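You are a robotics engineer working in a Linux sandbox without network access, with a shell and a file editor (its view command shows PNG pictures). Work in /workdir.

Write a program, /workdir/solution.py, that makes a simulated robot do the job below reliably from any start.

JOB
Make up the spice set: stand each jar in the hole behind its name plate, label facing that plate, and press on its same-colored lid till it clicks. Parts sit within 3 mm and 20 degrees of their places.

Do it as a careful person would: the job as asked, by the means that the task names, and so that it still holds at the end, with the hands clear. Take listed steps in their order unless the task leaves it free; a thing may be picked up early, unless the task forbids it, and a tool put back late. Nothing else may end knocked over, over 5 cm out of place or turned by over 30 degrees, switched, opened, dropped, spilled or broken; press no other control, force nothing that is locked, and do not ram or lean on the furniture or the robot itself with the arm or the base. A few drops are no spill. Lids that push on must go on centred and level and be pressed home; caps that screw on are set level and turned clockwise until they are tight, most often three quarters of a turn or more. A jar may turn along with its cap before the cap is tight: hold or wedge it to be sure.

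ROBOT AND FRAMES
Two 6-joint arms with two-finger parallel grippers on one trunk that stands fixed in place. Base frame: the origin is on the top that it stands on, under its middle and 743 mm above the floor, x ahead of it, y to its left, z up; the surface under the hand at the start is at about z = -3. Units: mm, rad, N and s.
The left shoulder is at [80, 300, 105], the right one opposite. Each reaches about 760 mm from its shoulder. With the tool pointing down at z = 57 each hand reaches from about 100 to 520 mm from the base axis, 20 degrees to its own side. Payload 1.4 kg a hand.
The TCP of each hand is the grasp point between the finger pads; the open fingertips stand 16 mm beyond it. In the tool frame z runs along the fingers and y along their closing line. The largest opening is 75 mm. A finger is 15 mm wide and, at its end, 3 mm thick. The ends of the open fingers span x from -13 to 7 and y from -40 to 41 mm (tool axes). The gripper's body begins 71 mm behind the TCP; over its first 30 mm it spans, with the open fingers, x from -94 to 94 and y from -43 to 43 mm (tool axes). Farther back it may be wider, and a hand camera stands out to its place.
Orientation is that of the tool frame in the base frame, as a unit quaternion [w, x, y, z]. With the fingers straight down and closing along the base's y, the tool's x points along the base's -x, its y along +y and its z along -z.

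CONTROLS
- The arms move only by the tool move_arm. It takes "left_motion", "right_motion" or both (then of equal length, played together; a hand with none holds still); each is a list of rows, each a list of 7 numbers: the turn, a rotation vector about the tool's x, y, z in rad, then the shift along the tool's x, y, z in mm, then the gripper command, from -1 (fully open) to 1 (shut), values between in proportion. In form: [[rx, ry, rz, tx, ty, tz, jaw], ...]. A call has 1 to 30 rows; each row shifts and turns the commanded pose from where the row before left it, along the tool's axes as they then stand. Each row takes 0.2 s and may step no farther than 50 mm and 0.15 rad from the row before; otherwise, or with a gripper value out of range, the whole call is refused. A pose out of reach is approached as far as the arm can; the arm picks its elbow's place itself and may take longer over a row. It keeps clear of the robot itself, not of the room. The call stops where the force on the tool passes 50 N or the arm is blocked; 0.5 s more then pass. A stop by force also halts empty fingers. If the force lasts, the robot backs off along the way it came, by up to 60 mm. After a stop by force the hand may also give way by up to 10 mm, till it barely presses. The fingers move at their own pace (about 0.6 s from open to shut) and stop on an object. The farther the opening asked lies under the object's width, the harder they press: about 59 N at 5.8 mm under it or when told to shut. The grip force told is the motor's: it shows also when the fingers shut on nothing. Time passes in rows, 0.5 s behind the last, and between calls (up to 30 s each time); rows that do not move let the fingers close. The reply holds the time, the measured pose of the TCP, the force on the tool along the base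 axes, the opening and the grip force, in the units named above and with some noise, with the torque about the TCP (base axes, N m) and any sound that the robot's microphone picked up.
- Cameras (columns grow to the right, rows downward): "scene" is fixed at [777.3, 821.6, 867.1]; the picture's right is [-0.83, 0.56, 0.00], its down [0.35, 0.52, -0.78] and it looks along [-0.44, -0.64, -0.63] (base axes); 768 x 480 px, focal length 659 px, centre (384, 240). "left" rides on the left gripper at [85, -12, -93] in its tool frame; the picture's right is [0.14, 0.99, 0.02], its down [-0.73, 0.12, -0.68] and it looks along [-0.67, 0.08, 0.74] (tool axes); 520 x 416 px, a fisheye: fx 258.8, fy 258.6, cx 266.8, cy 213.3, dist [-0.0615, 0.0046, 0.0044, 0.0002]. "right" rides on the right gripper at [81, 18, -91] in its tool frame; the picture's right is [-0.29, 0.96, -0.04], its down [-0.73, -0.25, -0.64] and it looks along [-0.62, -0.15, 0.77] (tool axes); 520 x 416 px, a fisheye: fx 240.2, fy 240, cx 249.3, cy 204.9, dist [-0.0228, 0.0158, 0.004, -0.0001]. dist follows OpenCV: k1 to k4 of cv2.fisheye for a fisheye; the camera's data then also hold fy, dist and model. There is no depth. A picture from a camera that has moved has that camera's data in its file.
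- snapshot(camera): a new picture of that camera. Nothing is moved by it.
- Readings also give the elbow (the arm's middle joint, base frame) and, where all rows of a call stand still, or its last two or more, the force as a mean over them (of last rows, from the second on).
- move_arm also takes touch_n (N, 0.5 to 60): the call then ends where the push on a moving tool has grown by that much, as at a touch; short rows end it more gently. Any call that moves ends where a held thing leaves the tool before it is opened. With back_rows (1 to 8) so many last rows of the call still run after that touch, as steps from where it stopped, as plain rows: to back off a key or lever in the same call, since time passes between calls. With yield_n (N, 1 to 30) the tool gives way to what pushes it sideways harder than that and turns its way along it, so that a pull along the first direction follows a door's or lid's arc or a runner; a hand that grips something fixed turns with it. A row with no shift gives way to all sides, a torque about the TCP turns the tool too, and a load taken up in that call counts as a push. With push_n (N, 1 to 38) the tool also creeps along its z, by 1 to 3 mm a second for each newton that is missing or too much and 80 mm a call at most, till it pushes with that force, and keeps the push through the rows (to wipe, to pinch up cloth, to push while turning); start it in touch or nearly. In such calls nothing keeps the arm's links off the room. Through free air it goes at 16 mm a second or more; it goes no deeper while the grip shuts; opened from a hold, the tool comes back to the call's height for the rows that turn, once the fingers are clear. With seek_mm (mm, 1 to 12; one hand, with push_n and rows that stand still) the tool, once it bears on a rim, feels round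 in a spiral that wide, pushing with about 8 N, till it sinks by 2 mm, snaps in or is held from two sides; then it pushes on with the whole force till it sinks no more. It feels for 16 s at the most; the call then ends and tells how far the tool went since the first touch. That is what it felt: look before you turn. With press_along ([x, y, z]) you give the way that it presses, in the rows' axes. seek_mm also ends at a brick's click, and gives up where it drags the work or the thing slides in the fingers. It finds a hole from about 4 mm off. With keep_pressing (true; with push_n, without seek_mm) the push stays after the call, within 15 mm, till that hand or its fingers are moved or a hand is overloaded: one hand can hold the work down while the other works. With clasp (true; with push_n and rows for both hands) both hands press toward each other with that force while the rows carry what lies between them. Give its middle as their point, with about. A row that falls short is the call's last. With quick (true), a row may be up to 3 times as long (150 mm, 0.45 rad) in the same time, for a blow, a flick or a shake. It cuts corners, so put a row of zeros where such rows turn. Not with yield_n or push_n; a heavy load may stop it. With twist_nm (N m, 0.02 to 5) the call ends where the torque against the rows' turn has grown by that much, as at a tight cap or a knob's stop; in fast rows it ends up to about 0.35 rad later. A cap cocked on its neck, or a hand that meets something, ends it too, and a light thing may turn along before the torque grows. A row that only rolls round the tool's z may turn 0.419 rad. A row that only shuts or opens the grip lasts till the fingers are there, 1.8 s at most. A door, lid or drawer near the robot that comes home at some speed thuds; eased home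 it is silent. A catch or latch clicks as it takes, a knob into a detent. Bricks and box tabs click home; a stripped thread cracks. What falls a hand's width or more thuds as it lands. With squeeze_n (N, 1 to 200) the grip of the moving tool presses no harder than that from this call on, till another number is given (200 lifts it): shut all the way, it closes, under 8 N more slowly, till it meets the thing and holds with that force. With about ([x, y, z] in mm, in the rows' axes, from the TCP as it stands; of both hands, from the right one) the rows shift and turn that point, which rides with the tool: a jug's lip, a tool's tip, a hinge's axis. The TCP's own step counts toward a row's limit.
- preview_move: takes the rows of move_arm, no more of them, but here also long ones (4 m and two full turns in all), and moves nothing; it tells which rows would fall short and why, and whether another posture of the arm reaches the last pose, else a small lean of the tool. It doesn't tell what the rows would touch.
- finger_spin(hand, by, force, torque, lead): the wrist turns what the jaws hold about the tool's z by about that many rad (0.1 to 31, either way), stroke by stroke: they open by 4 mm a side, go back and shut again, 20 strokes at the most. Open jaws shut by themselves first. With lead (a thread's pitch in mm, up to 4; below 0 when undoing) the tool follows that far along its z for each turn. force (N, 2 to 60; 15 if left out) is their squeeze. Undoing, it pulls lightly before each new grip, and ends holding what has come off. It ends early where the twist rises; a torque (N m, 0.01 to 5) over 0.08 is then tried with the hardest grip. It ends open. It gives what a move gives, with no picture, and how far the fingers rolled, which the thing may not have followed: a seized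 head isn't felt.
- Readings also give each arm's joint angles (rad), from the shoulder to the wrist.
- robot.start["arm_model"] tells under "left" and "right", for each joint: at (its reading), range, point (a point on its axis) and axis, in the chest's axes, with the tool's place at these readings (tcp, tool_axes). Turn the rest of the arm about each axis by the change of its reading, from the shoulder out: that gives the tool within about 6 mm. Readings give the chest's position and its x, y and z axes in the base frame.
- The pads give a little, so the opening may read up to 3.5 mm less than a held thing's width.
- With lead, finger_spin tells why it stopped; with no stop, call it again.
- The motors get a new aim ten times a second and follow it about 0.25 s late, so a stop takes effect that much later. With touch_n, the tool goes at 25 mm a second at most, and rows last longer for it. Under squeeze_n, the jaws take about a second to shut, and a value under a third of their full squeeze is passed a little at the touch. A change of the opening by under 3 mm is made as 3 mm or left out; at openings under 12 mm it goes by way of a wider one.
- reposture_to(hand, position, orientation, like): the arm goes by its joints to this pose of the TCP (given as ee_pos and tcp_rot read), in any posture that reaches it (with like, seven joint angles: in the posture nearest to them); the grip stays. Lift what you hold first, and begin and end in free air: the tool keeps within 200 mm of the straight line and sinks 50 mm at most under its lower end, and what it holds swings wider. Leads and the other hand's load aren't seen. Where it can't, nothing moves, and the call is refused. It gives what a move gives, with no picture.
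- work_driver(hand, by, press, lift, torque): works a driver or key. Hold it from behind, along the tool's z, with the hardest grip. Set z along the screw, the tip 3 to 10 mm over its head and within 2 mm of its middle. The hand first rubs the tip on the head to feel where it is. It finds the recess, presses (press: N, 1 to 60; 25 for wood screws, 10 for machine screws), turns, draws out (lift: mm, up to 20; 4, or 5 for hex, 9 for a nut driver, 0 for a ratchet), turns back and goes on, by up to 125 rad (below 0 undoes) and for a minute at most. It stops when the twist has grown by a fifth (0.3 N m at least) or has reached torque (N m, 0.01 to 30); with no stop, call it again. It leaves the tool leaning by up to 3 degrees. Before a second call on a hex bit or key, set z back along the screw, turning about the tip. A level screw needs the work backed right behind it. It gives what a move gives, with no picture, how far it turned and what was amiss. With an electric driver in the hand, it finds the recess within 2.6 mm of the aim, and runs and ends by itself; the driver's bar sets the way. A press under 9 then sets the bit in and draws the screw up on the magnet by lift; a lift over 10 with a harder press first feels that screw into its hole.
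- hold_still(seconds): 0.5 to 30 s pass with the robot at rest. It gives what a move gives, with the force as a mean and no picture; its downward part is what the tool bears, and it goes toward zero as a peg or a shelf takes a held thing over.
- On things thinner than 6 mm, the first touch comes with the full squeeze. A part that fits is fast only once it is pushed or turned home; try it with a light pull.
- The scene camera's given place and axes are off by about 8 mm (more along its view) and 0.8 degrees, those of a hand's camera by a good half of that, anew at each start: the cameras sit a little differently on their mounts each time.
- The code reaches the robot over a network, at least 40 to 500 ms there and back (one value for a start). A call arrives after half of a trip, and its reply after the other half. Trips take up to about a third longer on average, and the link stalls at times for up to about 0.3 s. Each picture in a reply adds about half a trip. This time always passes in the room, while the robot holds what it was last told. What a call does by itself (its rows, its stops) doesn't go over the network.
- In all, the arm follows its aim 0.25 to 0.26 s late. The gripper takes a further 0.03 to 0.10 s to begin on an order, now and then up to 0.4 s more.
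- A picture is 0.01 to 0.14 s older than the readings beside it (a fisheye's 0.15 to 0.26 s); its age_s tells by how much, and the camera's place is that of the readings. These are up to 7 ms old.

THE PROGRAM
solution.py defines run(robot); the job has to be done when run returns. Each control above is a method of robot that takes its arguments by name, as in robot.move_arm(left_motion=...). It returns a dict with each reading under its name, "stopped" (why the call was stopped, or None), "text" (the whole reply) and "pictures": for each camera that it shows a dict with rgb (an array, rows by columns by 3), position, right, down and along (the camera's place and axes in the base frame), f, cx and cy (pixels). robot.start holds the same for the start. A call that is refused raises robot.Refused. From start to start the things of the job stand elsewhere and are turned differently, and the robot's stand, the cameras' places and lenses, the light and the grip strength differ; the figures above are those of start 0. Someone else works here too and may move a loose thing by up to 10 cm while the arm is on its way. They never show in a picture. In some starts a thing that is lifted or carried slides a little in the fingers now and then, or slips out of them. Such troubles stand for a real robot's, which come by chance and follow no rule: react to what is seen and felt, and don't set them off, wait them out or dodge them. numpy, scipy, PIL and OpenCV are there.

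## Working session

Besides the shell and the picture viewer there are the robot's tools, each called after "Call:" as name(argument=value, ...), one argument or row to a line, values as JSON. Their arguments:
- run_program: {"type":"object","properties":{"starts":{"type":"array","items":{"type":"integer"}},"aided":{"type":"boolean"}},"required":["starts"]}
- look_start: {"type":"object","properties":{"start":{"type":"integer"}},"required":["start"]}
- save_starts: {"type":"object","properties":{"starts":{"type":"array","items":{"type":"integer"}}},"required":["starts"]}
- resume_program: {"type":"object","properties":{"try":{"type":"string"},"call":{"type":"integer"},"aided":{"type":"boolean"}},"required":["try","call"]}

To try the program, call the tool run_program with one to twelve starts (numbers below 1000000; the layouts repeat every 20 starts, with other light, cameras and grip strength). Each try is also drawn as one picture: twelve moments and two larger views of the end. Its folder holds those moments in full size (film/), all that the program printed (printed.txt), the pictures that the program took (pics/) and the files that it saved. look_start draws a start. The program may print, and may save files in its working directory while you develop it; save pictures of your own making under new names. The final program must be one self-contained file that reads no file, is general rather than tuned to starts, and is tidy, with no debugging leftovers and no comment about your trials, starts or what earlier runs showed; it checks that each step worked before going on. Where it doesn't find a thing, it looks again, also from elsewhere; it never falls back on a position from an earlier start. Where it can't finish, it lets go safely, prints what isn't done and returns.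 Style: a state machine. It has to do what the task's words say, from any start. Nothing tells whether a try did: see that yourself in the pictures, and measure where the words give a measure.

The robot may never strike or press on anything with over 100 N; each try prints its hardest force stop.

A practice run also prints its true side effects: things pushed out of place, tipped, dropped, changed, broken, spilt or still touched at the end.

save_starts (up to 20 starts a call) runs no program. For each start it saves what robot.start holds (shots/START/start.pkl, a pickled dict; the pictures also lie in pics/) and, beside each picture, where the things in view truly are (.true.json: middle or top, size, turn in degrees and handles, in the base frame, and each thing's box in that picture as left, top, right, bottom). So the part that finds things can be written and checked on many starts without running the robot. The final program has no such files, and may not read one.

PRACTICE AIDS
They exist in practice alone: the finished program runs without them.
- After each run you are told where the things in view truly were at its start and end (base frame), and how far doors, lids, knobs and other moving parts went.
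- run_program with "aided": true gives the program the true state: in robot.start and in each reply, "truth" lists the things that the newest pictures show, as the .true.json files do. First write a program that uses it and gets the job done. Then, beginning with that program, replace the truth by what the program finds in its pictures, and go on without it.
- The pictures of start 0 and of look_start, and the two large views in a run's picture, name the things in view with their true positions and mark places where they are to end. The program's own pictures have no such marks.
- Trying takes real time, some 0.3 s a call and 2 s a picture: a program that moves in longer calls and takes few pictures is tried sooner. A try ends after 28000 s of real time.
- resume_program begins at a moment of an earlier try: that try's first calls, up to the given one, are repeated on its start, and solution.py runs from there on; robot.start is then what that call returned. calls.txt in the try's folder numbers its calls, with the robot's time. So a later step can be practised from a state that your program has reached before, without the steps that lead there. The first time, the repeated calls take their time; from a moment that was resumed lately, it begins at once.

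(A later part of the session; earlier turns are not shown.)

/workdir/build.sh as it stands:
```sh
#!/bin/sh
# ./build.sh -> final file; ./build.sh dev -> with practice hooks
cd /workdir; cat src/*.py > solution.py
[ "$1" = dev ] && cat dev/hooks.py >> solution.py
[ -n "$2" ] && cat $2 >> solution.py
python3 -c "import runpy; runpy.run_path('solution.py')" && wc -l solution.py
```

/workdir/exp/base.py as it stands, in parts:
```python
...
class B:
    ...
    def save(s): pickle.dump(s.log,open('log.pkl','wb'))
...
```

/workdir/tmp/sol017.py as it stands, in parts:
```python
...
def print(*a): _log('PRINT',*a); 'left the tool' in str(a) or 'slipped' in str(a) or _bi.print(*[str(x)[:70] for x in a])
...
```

```bash
cd /workdir && sed -i 's/\btrials\b/variants/g' src/*.py && ./build.sh && awk 'length>120' solution.py; cp solution.py tmp/final_v1.py
```

```text
2131 solution.py
```

Call:
run_program(
  starts=[60,61,62,63,64,65,66,67,68,69],
)

```text
start 60: the program ran to its end; ended at 580 s after 304 calls; force stops 0; side effects: none; picture: runs/020_start60/film.png
truly, at the start (base frame, mm): wooden spice rack middle [362.0, -37.0, 12.0], turned 75.0 degrees; basil jar middle [535.0, 55.0, 26.0], turned -65.0 degrees; chili jar middle [410.0, 218.0, 26.0], turned 179.0 degrees; curry jar middle [510.0, 204.0, 26.0], turned 160.0 degrees; sage jar middle [188.0, 37.0, 26.0], turned -150.0 degrees; clove jar middle [437.0, 155.0, 26.0], turned 35.0 degrees; mace jar middle [217.0, 180.0, 26.0], turned -109.0 degrees; green jar lid middle [308.0, -275.0, 11.0], turned 55.0 degrees; red jar lid middle [387.0, -364.0, 11.0], turned 113.0 degrees; yellow jar lid middle [401.0, -228.0, 11.0], turned 93.0 degrees; blue jar lid middle [207.0,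 -275.0, 11.0], turned 18.0 degrees; black jar lid middle [196.0, -197.0, 11.0], turned 68.0 degrees; pink jar lid middle [461.0, -308.0, 11.0], turned 90.0 degrees; white bulb middle [398.0, 428.0, 29.0], turned 27.0 degrees; yellow peg light middle [339.0, 452.0, 23.0], turned 27.0 degrees; yellow peg light middle [376.0, 471.0, 23.0], turned 27.0 degrees
truly, at the end (base frame, mm): wooden spice rack middle [362.0, -37.0, 12.0], turned 75.0 degrees; basil jar middle [294.0, -90.0, 39.0], turned 73.0 degrees; chili jar middle [314.0, -23.0, 39.0], turned 75.0 degrees; curry jar middle [331.0, 45.0, 39.0], turned 76.0 degrees; sage jar middle [373.0, -112.0, 39.0], turned 74.0 degrees; clove jar middle [392.0, -46.0, 39.0], turned 74.0 degrees; mace jar middle [411.0, 24.0, 39.0], turned 74.0 degrees; green jar lid middle [294.0, -90.0, 75.0], turned -67.0 degrees; red jar lid middle [314.0, -23.0, 75.0], turned 58.0 degrees; yellow jar lid middle [331.0, 45.0, 75.0], turned -161.0 degrees; blue jar lid middle [373.0, -112.0, 75.0], turned -28.0 degrees; black jar lid middle [392.0, -46.0, 75.0], turned -152.0 degrees; pink jar lid middle [411.0, 24.0, 75.0], turned 15.0 degrees; yellow peg light middle [339.0, 452.0, 23.0], turned 27.0 degrees; white bulb middle [398.0, 428.0, 29.0], turned 27.0 degrees; red peg light middle [320.0, 490.0, 23.0], turned 27.0 degrees
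The spice set is made up.

start 61: the program ran to its end; ended at 510 s after 261 calls; force stops 0; side effects: none; picture: runs/020_start61/film.png
truly, at the start (base frame, mm): wooden spice rack middle [349.0, 12.0, 14.0], turned -98.0 degrees; basil jar middle [504.0, 173.0, 29.0], turned -98.0 degrees; chili jar middle [260.0, 321.0, 29.0], turned -101.0 degrees; curry jar middle [573.0, 349.0, 29.0], turned -78.0 degrees; sage jar middle [300.0, 216.0, 29.0], turned -115.0 degrees; clove jar middle [537.0, 66.0, 29.0], turned -98.0 degrees; mace jar middle [442.0, 220.0, 29.0], turned -103.0 degrees; green jar lid middle [191.0, -106.0, 13.0], turned 86.0 degrees; red jar lid middle [460.0, -173.0, 13.0], turned 30.0 degrees; yellow jar lid middle [368.0, -159.0, 13.0], turned 83.0 degrees; blue jar lid middle [153.0, -268.0, 13.0], turned 104.0 degrees; black jar lid middle [210.0, 6.0, 13.0], turned 95.0 degrees; pink jar lid middle [388.0, -232.0, 13.0], turned 96.0 degrees; white bulb middle [379.0, 569.0, 27.0], turned 29.0 degrees; tall mug middle [670.0, 167.0, 53.0], turned 94.0 degrees; yellow peg light middle [324.0, 590.0, 22.0], turned 29.0 degrees
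truly, at the end (base frame, mm): wooden spice rack middle [349.0, 12.0, 14.0], turned -98.0 degrees; basil jar middle [416.0, 80.0, 43.0], turned -100.0 degrees; chili jar middle [405.0, 4.0, 43.0], turned -100.0 degrees; curry jar middle [393.0, -71.0, 43.0], turned -98.0 degrees; sage jar middle [328.0, 92.0, 43.0], turned -99.0 degrees; clove jar middle [318.0, 17.0, 43.0], turned -99.0 degrees; mace jar middle [307.0, -59.0, 43.0], turned -97.0 degrees; green jar lid middle [416.0, 80.0, 82.0], turned 163.0 degrees; red jar lid middle [405.0, 4.0, 82.0], turned -30.0 degrees; yellow jar lid middle [393.0, -71.0, 82.0], turned 143.0 degrees; blue jar lid middle [328.0, 92.0, 82.0], turned -41.0 degrees; black jar lid middle [318.0, 17.0, 82.0], turned -126.0 degrees; pink jar lid middle [307.0, -59.0, 82.0], turned 41.0 degrees; white bulb middle [379.0, 569.0, 27.0], turned 29.0 degrees; yellow peg light middle [324.0, 590.0, 22.0], turned 29.0 degrees; yellow peg light middle [357.0, 608.0, 22.0], turned 29.0 degrees
The spice set is made up.

start 62: the program ran to its end; ended at 756 s after 342 calls; force stops 0; side effects: none; picture: runs/020_start62/film.png
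truly, at the start (base frame, mm): wooden spice rack middle [500.0, -24.0, 14.0], turned 21.0 degrees; basil jar middle [377.0, 247.0, 30.0], turned 16.0 degrees; chili jar middle [288.0, 223.0, 30.0], turned -87.0 degrees; curry jar middle [468.0, 252.0, 30.0], turned -115.0 degrees; sage jar middle [158.0, 41.0, 30.0], turned 67.0 degrees; clove jar middle [298.0, 98.0, 30.0], turned 69.0 degrees; mace jar middle [188.0, 194.0, 30.0], turned -82.0 degrees; green jar lid middle [242.0, -285.0, 13.0], turned 105.0 degrees; red jar lid middle [532.0, -333.0, 13.0], turned 123.0 degrees; yellow jar lid middle [400.0, -199.0, 13.0], turned 134.0 degrees; blue jar lid middle [387.0, -386.0, 13.0], turned 90.0 degrees; black jar lid middle [340.0, -92.0, 13.0], turned 117.0 degrees; pink jar lid middle [410.0, -265.0, 13.0], turned 60.0 degrees; kraft paper roll middle [472.0, 474.0, 122.0], turned 151.0 degrees; red peg light middle [258.0, 440.0, 24.0], turned 159.0 degrees; red peg light middle [274.0, 482.0, 24.0], turned 159.0 degrees
truly, at the end (base frame, mm): wooden spice rack middle [500.0, -24.0, 14.0], turned 21.0 degrees; basil jar middle [401.0, 1.0, 45.0], turned 20.0 degrees; chili jar middle [478.0, 31.0, 45.0], turned 20.0 degrees; curry jar middle [554.0, 61.0, 45.0], turned 21.0 degrees; sage jar middle [437.0, -86.0, 45.0], turned 21.0 degrees; clove jar middle [514.0, -58.0, 45.0], turned 21.0 degrees; mace jar middle [590.0, -27.0, 45.0], turned 18.0 degrees; green jar lid middle [401.0, 1.0, 87.0], turned 48.0 degrees; red jar lid middle [478.0, 31.0, 87.0], turned -121.0 degrees; yellow jar lid middle [554.0, 61.0, 87.0], turned 130.0 degrees; blue jar lid middle [437.0, -86.0, 87.0], turned 134.0 degrees; black jar lid middle [514.0, -58.0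, 87.0], turned -132.0 degrees; pink jar lid middle [590.0, -27.0, 87.0], turned 160.0 degrees; red peg light middle [258.0, 440.0, 24.0], turned 159.0 degrees; red peg light middle [217.0, 456.0, 24.0], turned 159.0 degrees; red peg light middle [274.0, 482.0, 24.0], turned 159.0 degrees
The spice set is made up.

start 63: the program ran to its end; ended at 582 s after 273 calls; force stops 0; side effects: none; picture: runs/020_start63/film.png
truly, at the start (base frame, mm): wooden spice rack middle [339.0, 80.0, 10.0], turned -100.0 degrees; basil jar middle [516.0, 237.0, 26.0], turned -108.0 degrees; chili jar middle [327.0, 456.0, 26.0], turned -43.0 degrees; curry jar middle [428.0, 329.0, 26.0], turned -102.0 degrees; sage jar middle [333.0, 245.0, 26.0], turned -93.0 degrees; clove jar middle [404.0, 232.0, 26.0], turned 3.0 degrees; mace jar middle [252.0, 319.0, 26.0], turned -87.0 degrees; green jar lid middle [191.0, -177.0, 9.0], turned 100.0 degrees; red jar lid middle [469.0, -242.0, 9.0], turned -154.0 degrees; yellow jar lid middle [475.0, -81.0, 9.0], turned 73.0 degrees; blue jar lid middle [281.0, -268.0, 9.0], turned 100.0 degrees; black jar lid middle [157.0, 16.0, 9.0], turned 121.0 degrees; pink jar lid middle [363.0, -196.0, 9.0], turned 69.0 degrees; stoneware mixing bowl middle [295.0, -574.0, 201.0], turned 25.0 degrees; black canister middle [524.0, -587.0, 212.0], turned 91.0 degrees; yellow peg light middle [385.0, 621.0, 21.0], turned 72.0 degrees
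truly, at the end (base frame, mm): wooden spice rack middle [340.0, 80.0, 10.0], turned -100.0 degrees; basil jar middle [411.0, 149.0, 41.0], turned -102.0 degrees; chili jar middle [397.0, 70.0, 41.0], turned -97.0 degrees; curry jar middle [383.0, -9.0, 41.0], turned -99.0 degrees; sage jar middle [320.0, 166.0, 41.0], turned -101.0 degrees; clove jar middle [306.0, 86.0, 41.0], turned -98.0 degrees; mace jar middle [292.0, 7.0, 41.0], turned -100.0 degrees; green jar lid middle [411.0, 149.0, 82.0], turned -172.0 degrees; red jar lid middle [397.0, 70.0, 82.0], turned 138.0 degrees; yellow jar lid middle [383.0, -9.0, 82.0], turned 85.0 degrees; blue jar lid middle [320.0, 166.0, 82.0], turned -108.0 degrees; black jar lid middle [306.0, 86.0, 82.0], turned -2.0 degrees; stoneware mixing bowl middle [295.0, -574.0, 201.0], turned 25.0 degrees; yellow peg light middle [385.0, 621.0, 21.0], turned 72.0 degrees; red peg light middle [342.0, 635.0, 21.0], turned 72.0 degrees; red peg light middle [299.0, 649.0, 21.0], turned 72.0 degrees
The spice set is made up.

start 64: the program ran to its end; ended at 693 s after 321 calls; force stops 0; side effects: none; picture: runs/020_start64/film.png
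truly, at the start (base frame, mm): wooden spice rack middle [459.0, 53.0, 14.0], turned 26.0 degrees; basil jar middle [366.0, 300.0, 28.0], turned -58.0 degrees; chili jar middle [186.0, 373.0, 28.0], turned -79.0 degrees; curry jar middle [458.0, 297.0, 28.0], turned 7.0 degrees; sage jar middle [259.0, 219.0, 28.0], turned -117.0 degrees; clove jar middle [405.0, 209.0, 28.0], turned -76.0 degrees; mace jar middle [153.0, 240.0, 28.0], turned -106.0 degrees; green jar lid middle [233.0, -236.0, 13.0], turned 94.0 degrees; red jar lid middle [474.0, -278.0, 13.0], turned 100.0 degrees; yellow jar lid middle [469.0, -137.0, 13.0], turned 87.0 degrees; blue jar lid middle [239.0, -315.0, 13.0], turned 80.0 degrees; black jar lid middle [307.0, -163.0, 13.0], turned 82.0 degrees; pink jar lid middle [408.0, -224.0, 13.0], turned 107.0 degrees; kraft paper roll middle [644.0, 404.0, 123.0], turned 139.0 degrees; utensil pot middle [665.0, -342.0, 73.0], turned 120.0 degrees; yellow peg light middle [360.0, 613.0, 22.0], turned 92.0 degrees
truly, at the end (base frame, mm): wooden spice rack middle [459.0, 53.0, 14.0], turned 26.0 degrees; basil jar middle [370.0, 70.0, 42.0], turned 25.0 degrees; chili jar middle [436.0, 102.0, 42.0], turned 23.0 degrees; curry jar middle [504.0, 134.0, 42.0], turned 25.0 degrees; sage jar middle [407.0, -8.0, 42.0], turned 26.0 degrees; clove jar middle [474.0, 25.0, 42.0], turned 25.0 degrees; mace jar middle [541.0, 56.0, 42.0], turned 25.0 degrees; green jar lid middle [370.0, 70.0, 80.0], turned -173.0 degrees; red jar lid middle [436.0, 102.0, 80.0], turned -146.0 degrees; yellow jar lid middle [504.0, 134.0, 80.0], turned 124.0 degrees; blue jar lid middle [407.0, -8.0, 80.0], turned 172.0 degrees; black jar lid middle [474.0,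 25.0, 80.0], turned 154.0 degrees; pink jar lid middle [541.0, 56.0, 80.0], turned -3.0 degrees; red peg light middle [282.0, 611.0, 22.0], turned 92.0 degrees; red peg light middle [321.0, 612.0, 22.0], turned 92.0 degrees; yellow peg light middle [360.0, 613.0, 22.0], turned 92.0 degrees
The spice set is made up.

start 65: the program ran to its end; ended at 578 s after 268 calls; force stops 0; side effects: none; picture: runs/020_start65/film.png
truly, at the start (base frame, mm): wooden spice rack middle [335.0, -121.0, 14.0], turned -83.0 degrees; basil jar middle [460.0, 79.0, 28.0], turned -91.0 degrees; chili jar middle [270.0, 261.0, 28.0], turned -126.0 degrees; curry jar middle [436.0, 230.0, 28.0], turned -41.0 degrees; sage jar middle [241.0, 87.0, 28.0], turned -52.0 degrees; clove jar middle [489.0, 21.0, 28.0], turned -58.0 degrees; mace jar middle [129.0, 59.0, 28.0], turned -76.0 degrees; green jar lid middle [229.0, -293.0, 13.0], turned 8.0 degrees; red jar lid middle [500.0, -324.0, 13.0], turned 116.0 degrees; yellow jar lid middle [539.0, -117.0, 13.0], turned 113.0 degrees; blue jar lid middle [214.0, -380.0, 13.0], turned 68.0 degrees; black jar lid middle [214.0, -203.0, 13.0], turned 109.0 degrees; pink jar lid middle [389.0, -302.0, 13.0], turned 68.0 degrees; red peg light middle [330.0, 374.0, 26.0], turned 126.0 degrees; red peg light middle [366.0, 400.0, 26.0], turned 126.0 degrees; yellow peg light middle [403.0, 427.0, 26.0], turned 126.0 degrees
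truly, at the end (base frame, mm): wooden spice rack middle [335.0, -121.0, 14.0], turned -83.0 degrees; basil jar middle [378.0, -44.0, 41.0], turned -83.0 degrees; chili jar middle [386.0, -116.0, 41.0], turned -84.0 degrees; curry jar middle [395.0, -186.0, 41.0], turned -83.0 degrees; sage jar middle [295.0, -54.0, 41.0], turned -85.0 degrees; clove jar middle [304.0, -125.0, 41.0], turned -85.0 degrees; mace jar middle [313.0, -194.0, 41.0], turned -83.0 degrees; green jar lid middle [378.0, -44.0, 78.0], turned -94.0 degrees; red jar lid middle [386.0, -116.0, 78.0], turned 99.0 degrees; yellow jar lid middle [395.0, -186.0, 78.0], turned 82.0 degrees; blue jar lid middle [295.0, -54.0, 78.0], turned -15.0 degrees; black jar lid middle [304.0, -125.0, 78.0], turned -97.0 degrees; pink jar lid middle [313.0, -194.0, 78.0], turned -160.0 degrees; red peg light middle [330.0, 374.0, 26.0], turned 126.0 degrees; red peg light middle [305.0, 409.0, 26.0], turned 126.0 degrees; yellow peg light middle [280.0, 443.0, 26.0], turned 126.0 degrees
The spice set is made up.

start 66: the program ran to its end; ended at 550 s after 304 calls; force stops 0; side effects: none; picture: runs/020_start66/film.png
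truly, at the start (base frame, mm): wooden spice rack middle [340.0, -53.0, 7.0], turned -17.0 degrees; basil jar middle [513.0, 179.0, 22.0], turned -58.0 degrees; chili jar middle [227.0, 195.0, 22.0], turned -63.0 degrees; curry jar middle [354.0, 316.0, 22.0], turned 155.0 degrees; sage jar middle [303.0, 147.0, 22.0], turned -96.0 degrees; clove jar middle [538.0, -9.0, 22.0], turned 119.0 degrees; mace jar middle [427.0, 198.0, 22.0], turned -109.0 degrees; green jar lid middle [283.0, -270.0, 6.0], turned 79.0 degrees; red jar lid middle [380.0, -390.0, 6.0], turned 93.0 degrees; yellow jar lid middle [423.0, -219.0, 6.0], turned 37.0 degrees; blue jar lid middle [285.0, -374.0, 6.0], turned 89.0 degrees; black jar lid middle [207.0, -205.0, 6.0], turned 14.0 degrees; pink jar lid middle [440.0, -323.0, 6.0], turned -73.0 degrees; yellow peg light middle [412.0, 492.0, 14.0], turned 87.0 degrees; red peg light middle [373.0, 495.0, 14.0], turned 87.0 degrees; red peg light middle [334.0, 497.0, 14.0], turned 87.0 degrees
truly, at the end (base frame, mm): wooden spice rack middle [340.0, -53.0, 7.0], turned -17.0 degrees; basil jar middle [283.0, 23.0, 36.0], turned -17.0 degrees; chili jar middle [356.0, 1.0, 36.0], turned -18.0 degrees; curry jar middle [431.0, -22.0, 36.0], turned -17.0 degrees; sage jar middle [257.0, -62.0, 36.0], turned -16.0 degrees; clove jar middle [332.0, -84.0, 36.0], turned -18.0 degrees; mace jar middle [405.0, -108.0, 36.0], turned -18.0 degrees; green jar lid middle [283.0, 23.0, 76.0], turned 80.0 degrees; red jar lid middle [356.0, 1.0, 76.0], turned -161.0 degrees; yellow jar lid middle [431.0, -22.0, 76.0], turned 46.0 degrees; blue jar lid middle [257.0, -62.0, 76.0], turned -141.0 degrees; black jar lid middle [332.0, -84.0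, 76.0], turned -33.0 degrees; pink jar lid middle [405.0, -108.0, 76.0], turned -130.0 degrees; red peg light middle [334.0, 497.0, 14.0], turned 87.0 degrees; red peg light middle [373.0, 495.0, 14.0], turned 87.0 degrees; red peg light middle [336.0, 534.0, 14.0], turned 87.0 degrees
The spice set is made up.

start 67: the program ran to its end; ended at 698 s after 370 calls; force stops 0; side effects: none; picture: runs/020_start67/film.png
truly, at the start (base frame, mm): wooden spice rack middle [253.0, -69.0, 5.0], turned 5.0 degrees; basil jar middle [480.0, 103.0, 19.0], turned -77.0 degrees; chili jar middle [146.0, 124.0, 19.0], turned 115.0 degrees; curry jar middle [410.0, 284.0, 19.0], turned -42.0 degrees; sage jar middle [233.0, 82.0, 19.0], turned -102.0 degrees; clove jar middle [361.0, 95.0, 19.0], turned -62.0 degrees; mace jar middle [372.0, 195.0, 19.0], turned -107.0 degrees; green jar lid middle [243.0, -249.0, 4.0], turned 117.0 degrees; red jar lid middle [425.0, -381.0, 4.0], turned -106.0 degrees; yellow jar lid middle [482.0, -110.0, 4.0], turned -45.0 degrees; blue jar lid middle [349.0, -401.0, 4.0], turned -49.0 degrees; black jar lid middle [377.0, -232.0, 4.0], turned 28.0 degrees; pink jar lid middle [492.0, -239.0, 4.0], turned 119.0 degrees; red peg light middle [360.0, 442.0, 14.0], turned 142.0 degrees; red peg light middle [385.0, 473.0, 14.0], turned 142.0 degrees; red peg light middle [330.0, 465.0, 14.0], turned 142.0 degrees
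truly, at the end (base frame, mm): wooden spice rack middle [253.0, -69.0, 5.0], turned 5.0 degrees; basil jar middle [179.0, -25.0, 32.0], turned 5.0 degrees; chili jar middle [248.0, -17.0, 32.0], turned 7.0 degrees; curry jar middle [319.0, -11.0, 32.0], turned 3.0 degrees; sage jar middle [185.0, -106.0, 32.0], turned 4.0 degrees; clove jar middle [256.0, -98.0, 32.0], turned 5.0 degrees; mace jar middle [327.0, -93.0, 32.0], turned 4.0 degrees; green jar lid middle [179.0, -25.0, 68.0], turned -11.0 degrees; red jar lid middle [248.0, -17.0, 68.0], turned 76.0 degrees; yellow jar lid middle [319.0, -11.0, 68.0], turned -68.0 degrees; blue jar lid middle [185.0, -106.0, 68.0], turned -142.0 degrees; black jar lid middle [256.0, -98.0, 68.0], turned 125.0 degrees; pink jar lid middle [327.0, -93.0, 68.0], turned -10.0 degrees; red peg light middle [360.0, 442.0, 14.0], turned 142.0 degrees; red peg light middle [330.0, 465.0, 14.0], turned 142.0 degrees; yellow peg light middle [301.0, 489.0, 14.0], turned 142.0 degrees
The spice set is made up.

start 68: the program ran to its end; ended at 587 s after 275 calls; force stops 0; side effects: none; picture: runs/020_start68/film.png
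truly, at the start (base frame, mm): wooden spice rack middle [370.0, 10.0, 10.0], turned 170.0 degrees; basil jar middle [526.0, 114.0, 24.0], turned -125.0 degrees; chili jar middle [392.0, 355.0, 24.0], turned -85.0 degrees; curry jar middle [484.0, 294.0, 24.0], turned -85.0 degrees; sage jar middle [248.0, 169.0, 24.0], turned -139.0 degrees; clove jar middle [384.0, 165.0, 24.0], turned 97.0 degrees; mace jar middle [413.0, 223.0, 24.0], turned -105.0 degrees; green jar lid middle [144.0, -129.0, 9.0], turned 159.0 degrees; red jar lid middle [461.0, -327.0, 9.0], turned 103.0 degrees; yellow jar lid middle [366.0, -225.0, 9.0], turned 70.0 degrees; blue jar lid middle [296.0, -393.0, 9.0], turned 68.0 degrees; black jar lid middle [285.0, -153.0, 9.0], turned 44.0 degrees; pink jar lid middle [455.0, -236.0, 9.0], turned 72.0 degrees; yellow peg light middle [427.0, 427.0, 20.0], turned 81.0 degrees; red peg light middle [387.0, 434.0, 20.0], turned 81.0 degrees; red peg light middle [346.0, 440.0, 20.0], turned 81.0 degrees
truly, at the end (base frame, mm): wooden spice rack middle [370.0, 13.0, 10.0], turned 169.0 degrees; basil jar middle [430.0, -51.0, 37.0], turned 169.0 degrees; chili jar middle [361.0, -37.0, 37.0], turned 170.0 degrees; curry jar middle [292.0, -24.0, 37.0], turned 170.0 degrees; sage jar middle [445.0, 29.0, 37.0], turned 165.0 degrees; clove jar middle [375.0, 42.0, 37.0], turned 163.0 degrees; mace jar middle [307.0, 56.0, 37.0], turned 169.0 degrees; green jar lid middle [430.0, -51.0, 73.0], turned -5.0 degrees; red jar lid middle [361.0, -37.0, 73.0], turned 27.0 degrees; yellow jar lid middle [292.0, -24.0, 73.0], turned 65.0 degrees; blue jar lid middle [445.0, 29.0, 73.0], turned -153.0 degrees; black jar lid middle [375.0, 42.0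, 73.0], turned -45.0 degrees; pink jar lid middle [307.0, 56.0, 73.0], turned 75.0 degrees; red peg light middle [346.0, 440.0, 20.0], turned 81.0 degrees; red peg light middle [387.0, 434.0, 20.0], turned 81.0 degrees; red peg light middle [352.0, 478.0, 20.0], turned 81.0 degrees
The spice set is made up.

start 69: the program ran to its end; ended at 527 s after 291 calls; force stops 0; side effects: none; picture: runs/020_start69/film.png
truly, at the start (base frame, mm): wooden spice rack middle [176.0, -41.0, 6.0], turned -89.0 degrees; basil jar middle [329.0, 183.0, 21.0], turned 65.0 degrees; chili jar middle [154.0, 213.0, 21.0], turned -52.0 degrees; curry jar middle [417.0, 231.0, 21.0], turned -2.0 degrees; sage jar middle [369.0, 5.0, 21.0], turned -114.0 degrees; clove jar middle [477.0, 102.0, 21.0], turned -60.0 degrees; mace jar middle [240.0, 141.0, 21.0], turned -66.0 degrees; green jar lid middle [194.0, -274.0, 5.0], turned 118.0 degrees; red jar lid middle [539.0, -294.0, 5.0], turned 108.0 degrees; yellow jar lid middle [481.0, -90.0, 5.0], turned 46.0 degrees; blue jar lid middle [344.0, -290.0, 5.0], turned 112.0 degrees; black jar lid middle [432.0, -216.0, 5.0], turned 110.0 degrees; pink jar lid middle [534.0, -183.0, 5.0], turned 112.0 degrees; white bulb middle [280.0, 520.0, 19.0], turned 87.0 degrees; yellow peg light middle [233.0, 485.0, 14.0], turned 87.0 degrees; yellow peg light middle [235.0, 523.0, 14.0], turned 87.0 degrees
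truly, at the end (base frame, mm): wooden spice rack middle [176.0, -41.0, 6.0], turned -89.0 degrees; basil jar middle [228.0, 34.0, 35.0], turned -89.0 degrees; chili jar middle [230.0, -39.0, 35.0], turned -90.0 degrees; curry jar middle [233.0, -116.0, 35.0], turned -90.0 degrees; sage jar middle [141.0, 34.0, 35.0], turned -89.0 degrees; clove jar middle [144.0, -42.0, 35.0], turned -88.0 degrees; mace jar middle [145.0, -117.0, 35.0], turned -90.0 degrees; green jar lid middle [228.0, 34.0, 74.0], turned -26.0 degrees; red jar lid middle [230.0, -39.0, 74.0], turned 71.0 degrees; yellow jar lid middle [233.0, -116.0, 74.0], turned -39.0 degrees; blue jar lid middle [141.0, 34.0, 74.0], turned 137.0 degrees; black jar lid middle [144.0, -42.0, 74.0], turned 111.0 degrees; pink jar lid middle [145.0, -117.0, 74.0], turned -162.0 degrees; yellow peg light middle [233.0, 485.0, 14.0], turned 87.0 degrees; red peg light middle [194.0, 488.0, 14.0], turned 87.0 degrees; white bulb middle [280.0, 520.0, 19.0], turned 87.0 degrees
The spice set is made up.
```

View /workdir/runs/020_start63/film.png

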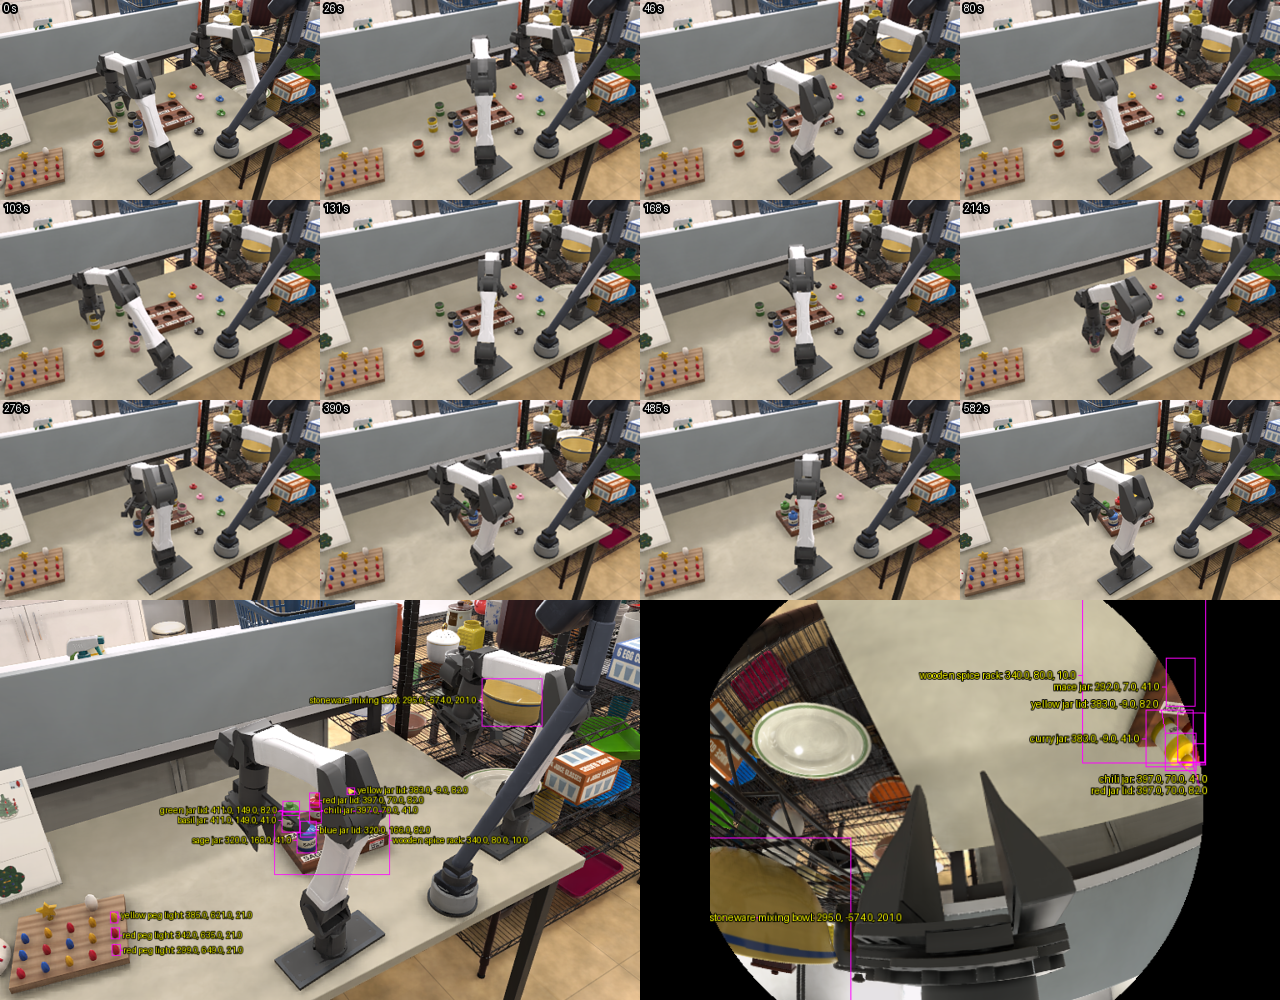

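```bash
cd /workdir; cmp solution.py tmp/final_v1.py && echo same; ls runs/020_start63 runs/020_start63/film; cat runs/020_start63/printed.txt; ls runs/020_start63/pics | tail -8
```

```text
same
runs/020_start63:
calls.txt
film
film.png
pics
printed.txt
solution.py

runs/020_start63/film:
00_0s.png
01_26s.png
02_46s.png
03_80s.png
04_103s.png
05_131s.png
06_168s.png
07_214s.png
08_276s.png
09_390s.png
10_485s.png
11_582s.png
The spice set is made up.
296_right.json
296_right.png
298_right.json
298_right.png
304_right.json
304_right.png
317_right.json
317_right.png
```

```bash
cd /workdir; ls runs/020_start63/pics/*.png | tail -14; tail -25 runs/020_start63/calls.txt | cut -c1-200; python3 -c "
from PIL import Image
import glob
fs=sorted(glob.glob('runs/020_start63/pics/*.png'))[-6:]
W=Image.new('RGB',(520*3,416*2))
for i,f in enumerate(fs):
    W.paste(Image.open(f).resize((520,416)),((i%3)*520,(i//3)*416))
W.save('tmp/s63_last.png'); print(fs)
"
```

```text
runs/020_start63/pics/216_right.png
runs/020_start63/pics/228_right.png
runs/020_start63/pics/231_right.png
runs/020_start63/pics/238_right.png
runs/020_start63/pics/247_right.png
runs/020_start63/pics/250_left.png
runs/020_start63/pics/259_left.png
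runs/020_start63/pics/271_left.png
runs/020_start63/pics/274_right.png
runs/020_start63/pics/284_right.png
runs/020_start63/pics/296_right.png
runs/020_start63/pics/298_right.png
runs/020_start63/pics/304_right.png
runs/020_start63/pics/317_right.png
249 535.2 s move_arm
250 536.7 s move_arm
251 538.7 s move_arm
252 539.1 s snapshot
253 544.1 s move_arm
254 544.4 s snapshot
255 546.4 s move_arm
256 548.3 s move_arm
257 549.7 s move_arm
258 551.5 s move_arm
259 555.8 s move_arm
260 556.2 s snapshot
261 558.5 s move_arm
262 560.0 s move_arm
263 561.5 s move_arm
264 562.9 s move_arm
265 564.4 s move_arm
266 566.4 s move_arm
267 568.4 s move_arm
268 570.5 s move_arm
269 572.8 s move_arm
270 574.2 s move_arm
271 576.3 s move_arm
272 576.7 s snapshot
273 582.1 s move_arm
['runs/020_start63/pics/274_right.png', 'runs/020_start63/pics/284_right.png', 'runs/020_start63/pics/296_right.png', 'runs/020_start63/pics/298_right.png', 'runs/020_start63/pics/304_right.png', 'runs/020_start63/pics/317_right.png']
```

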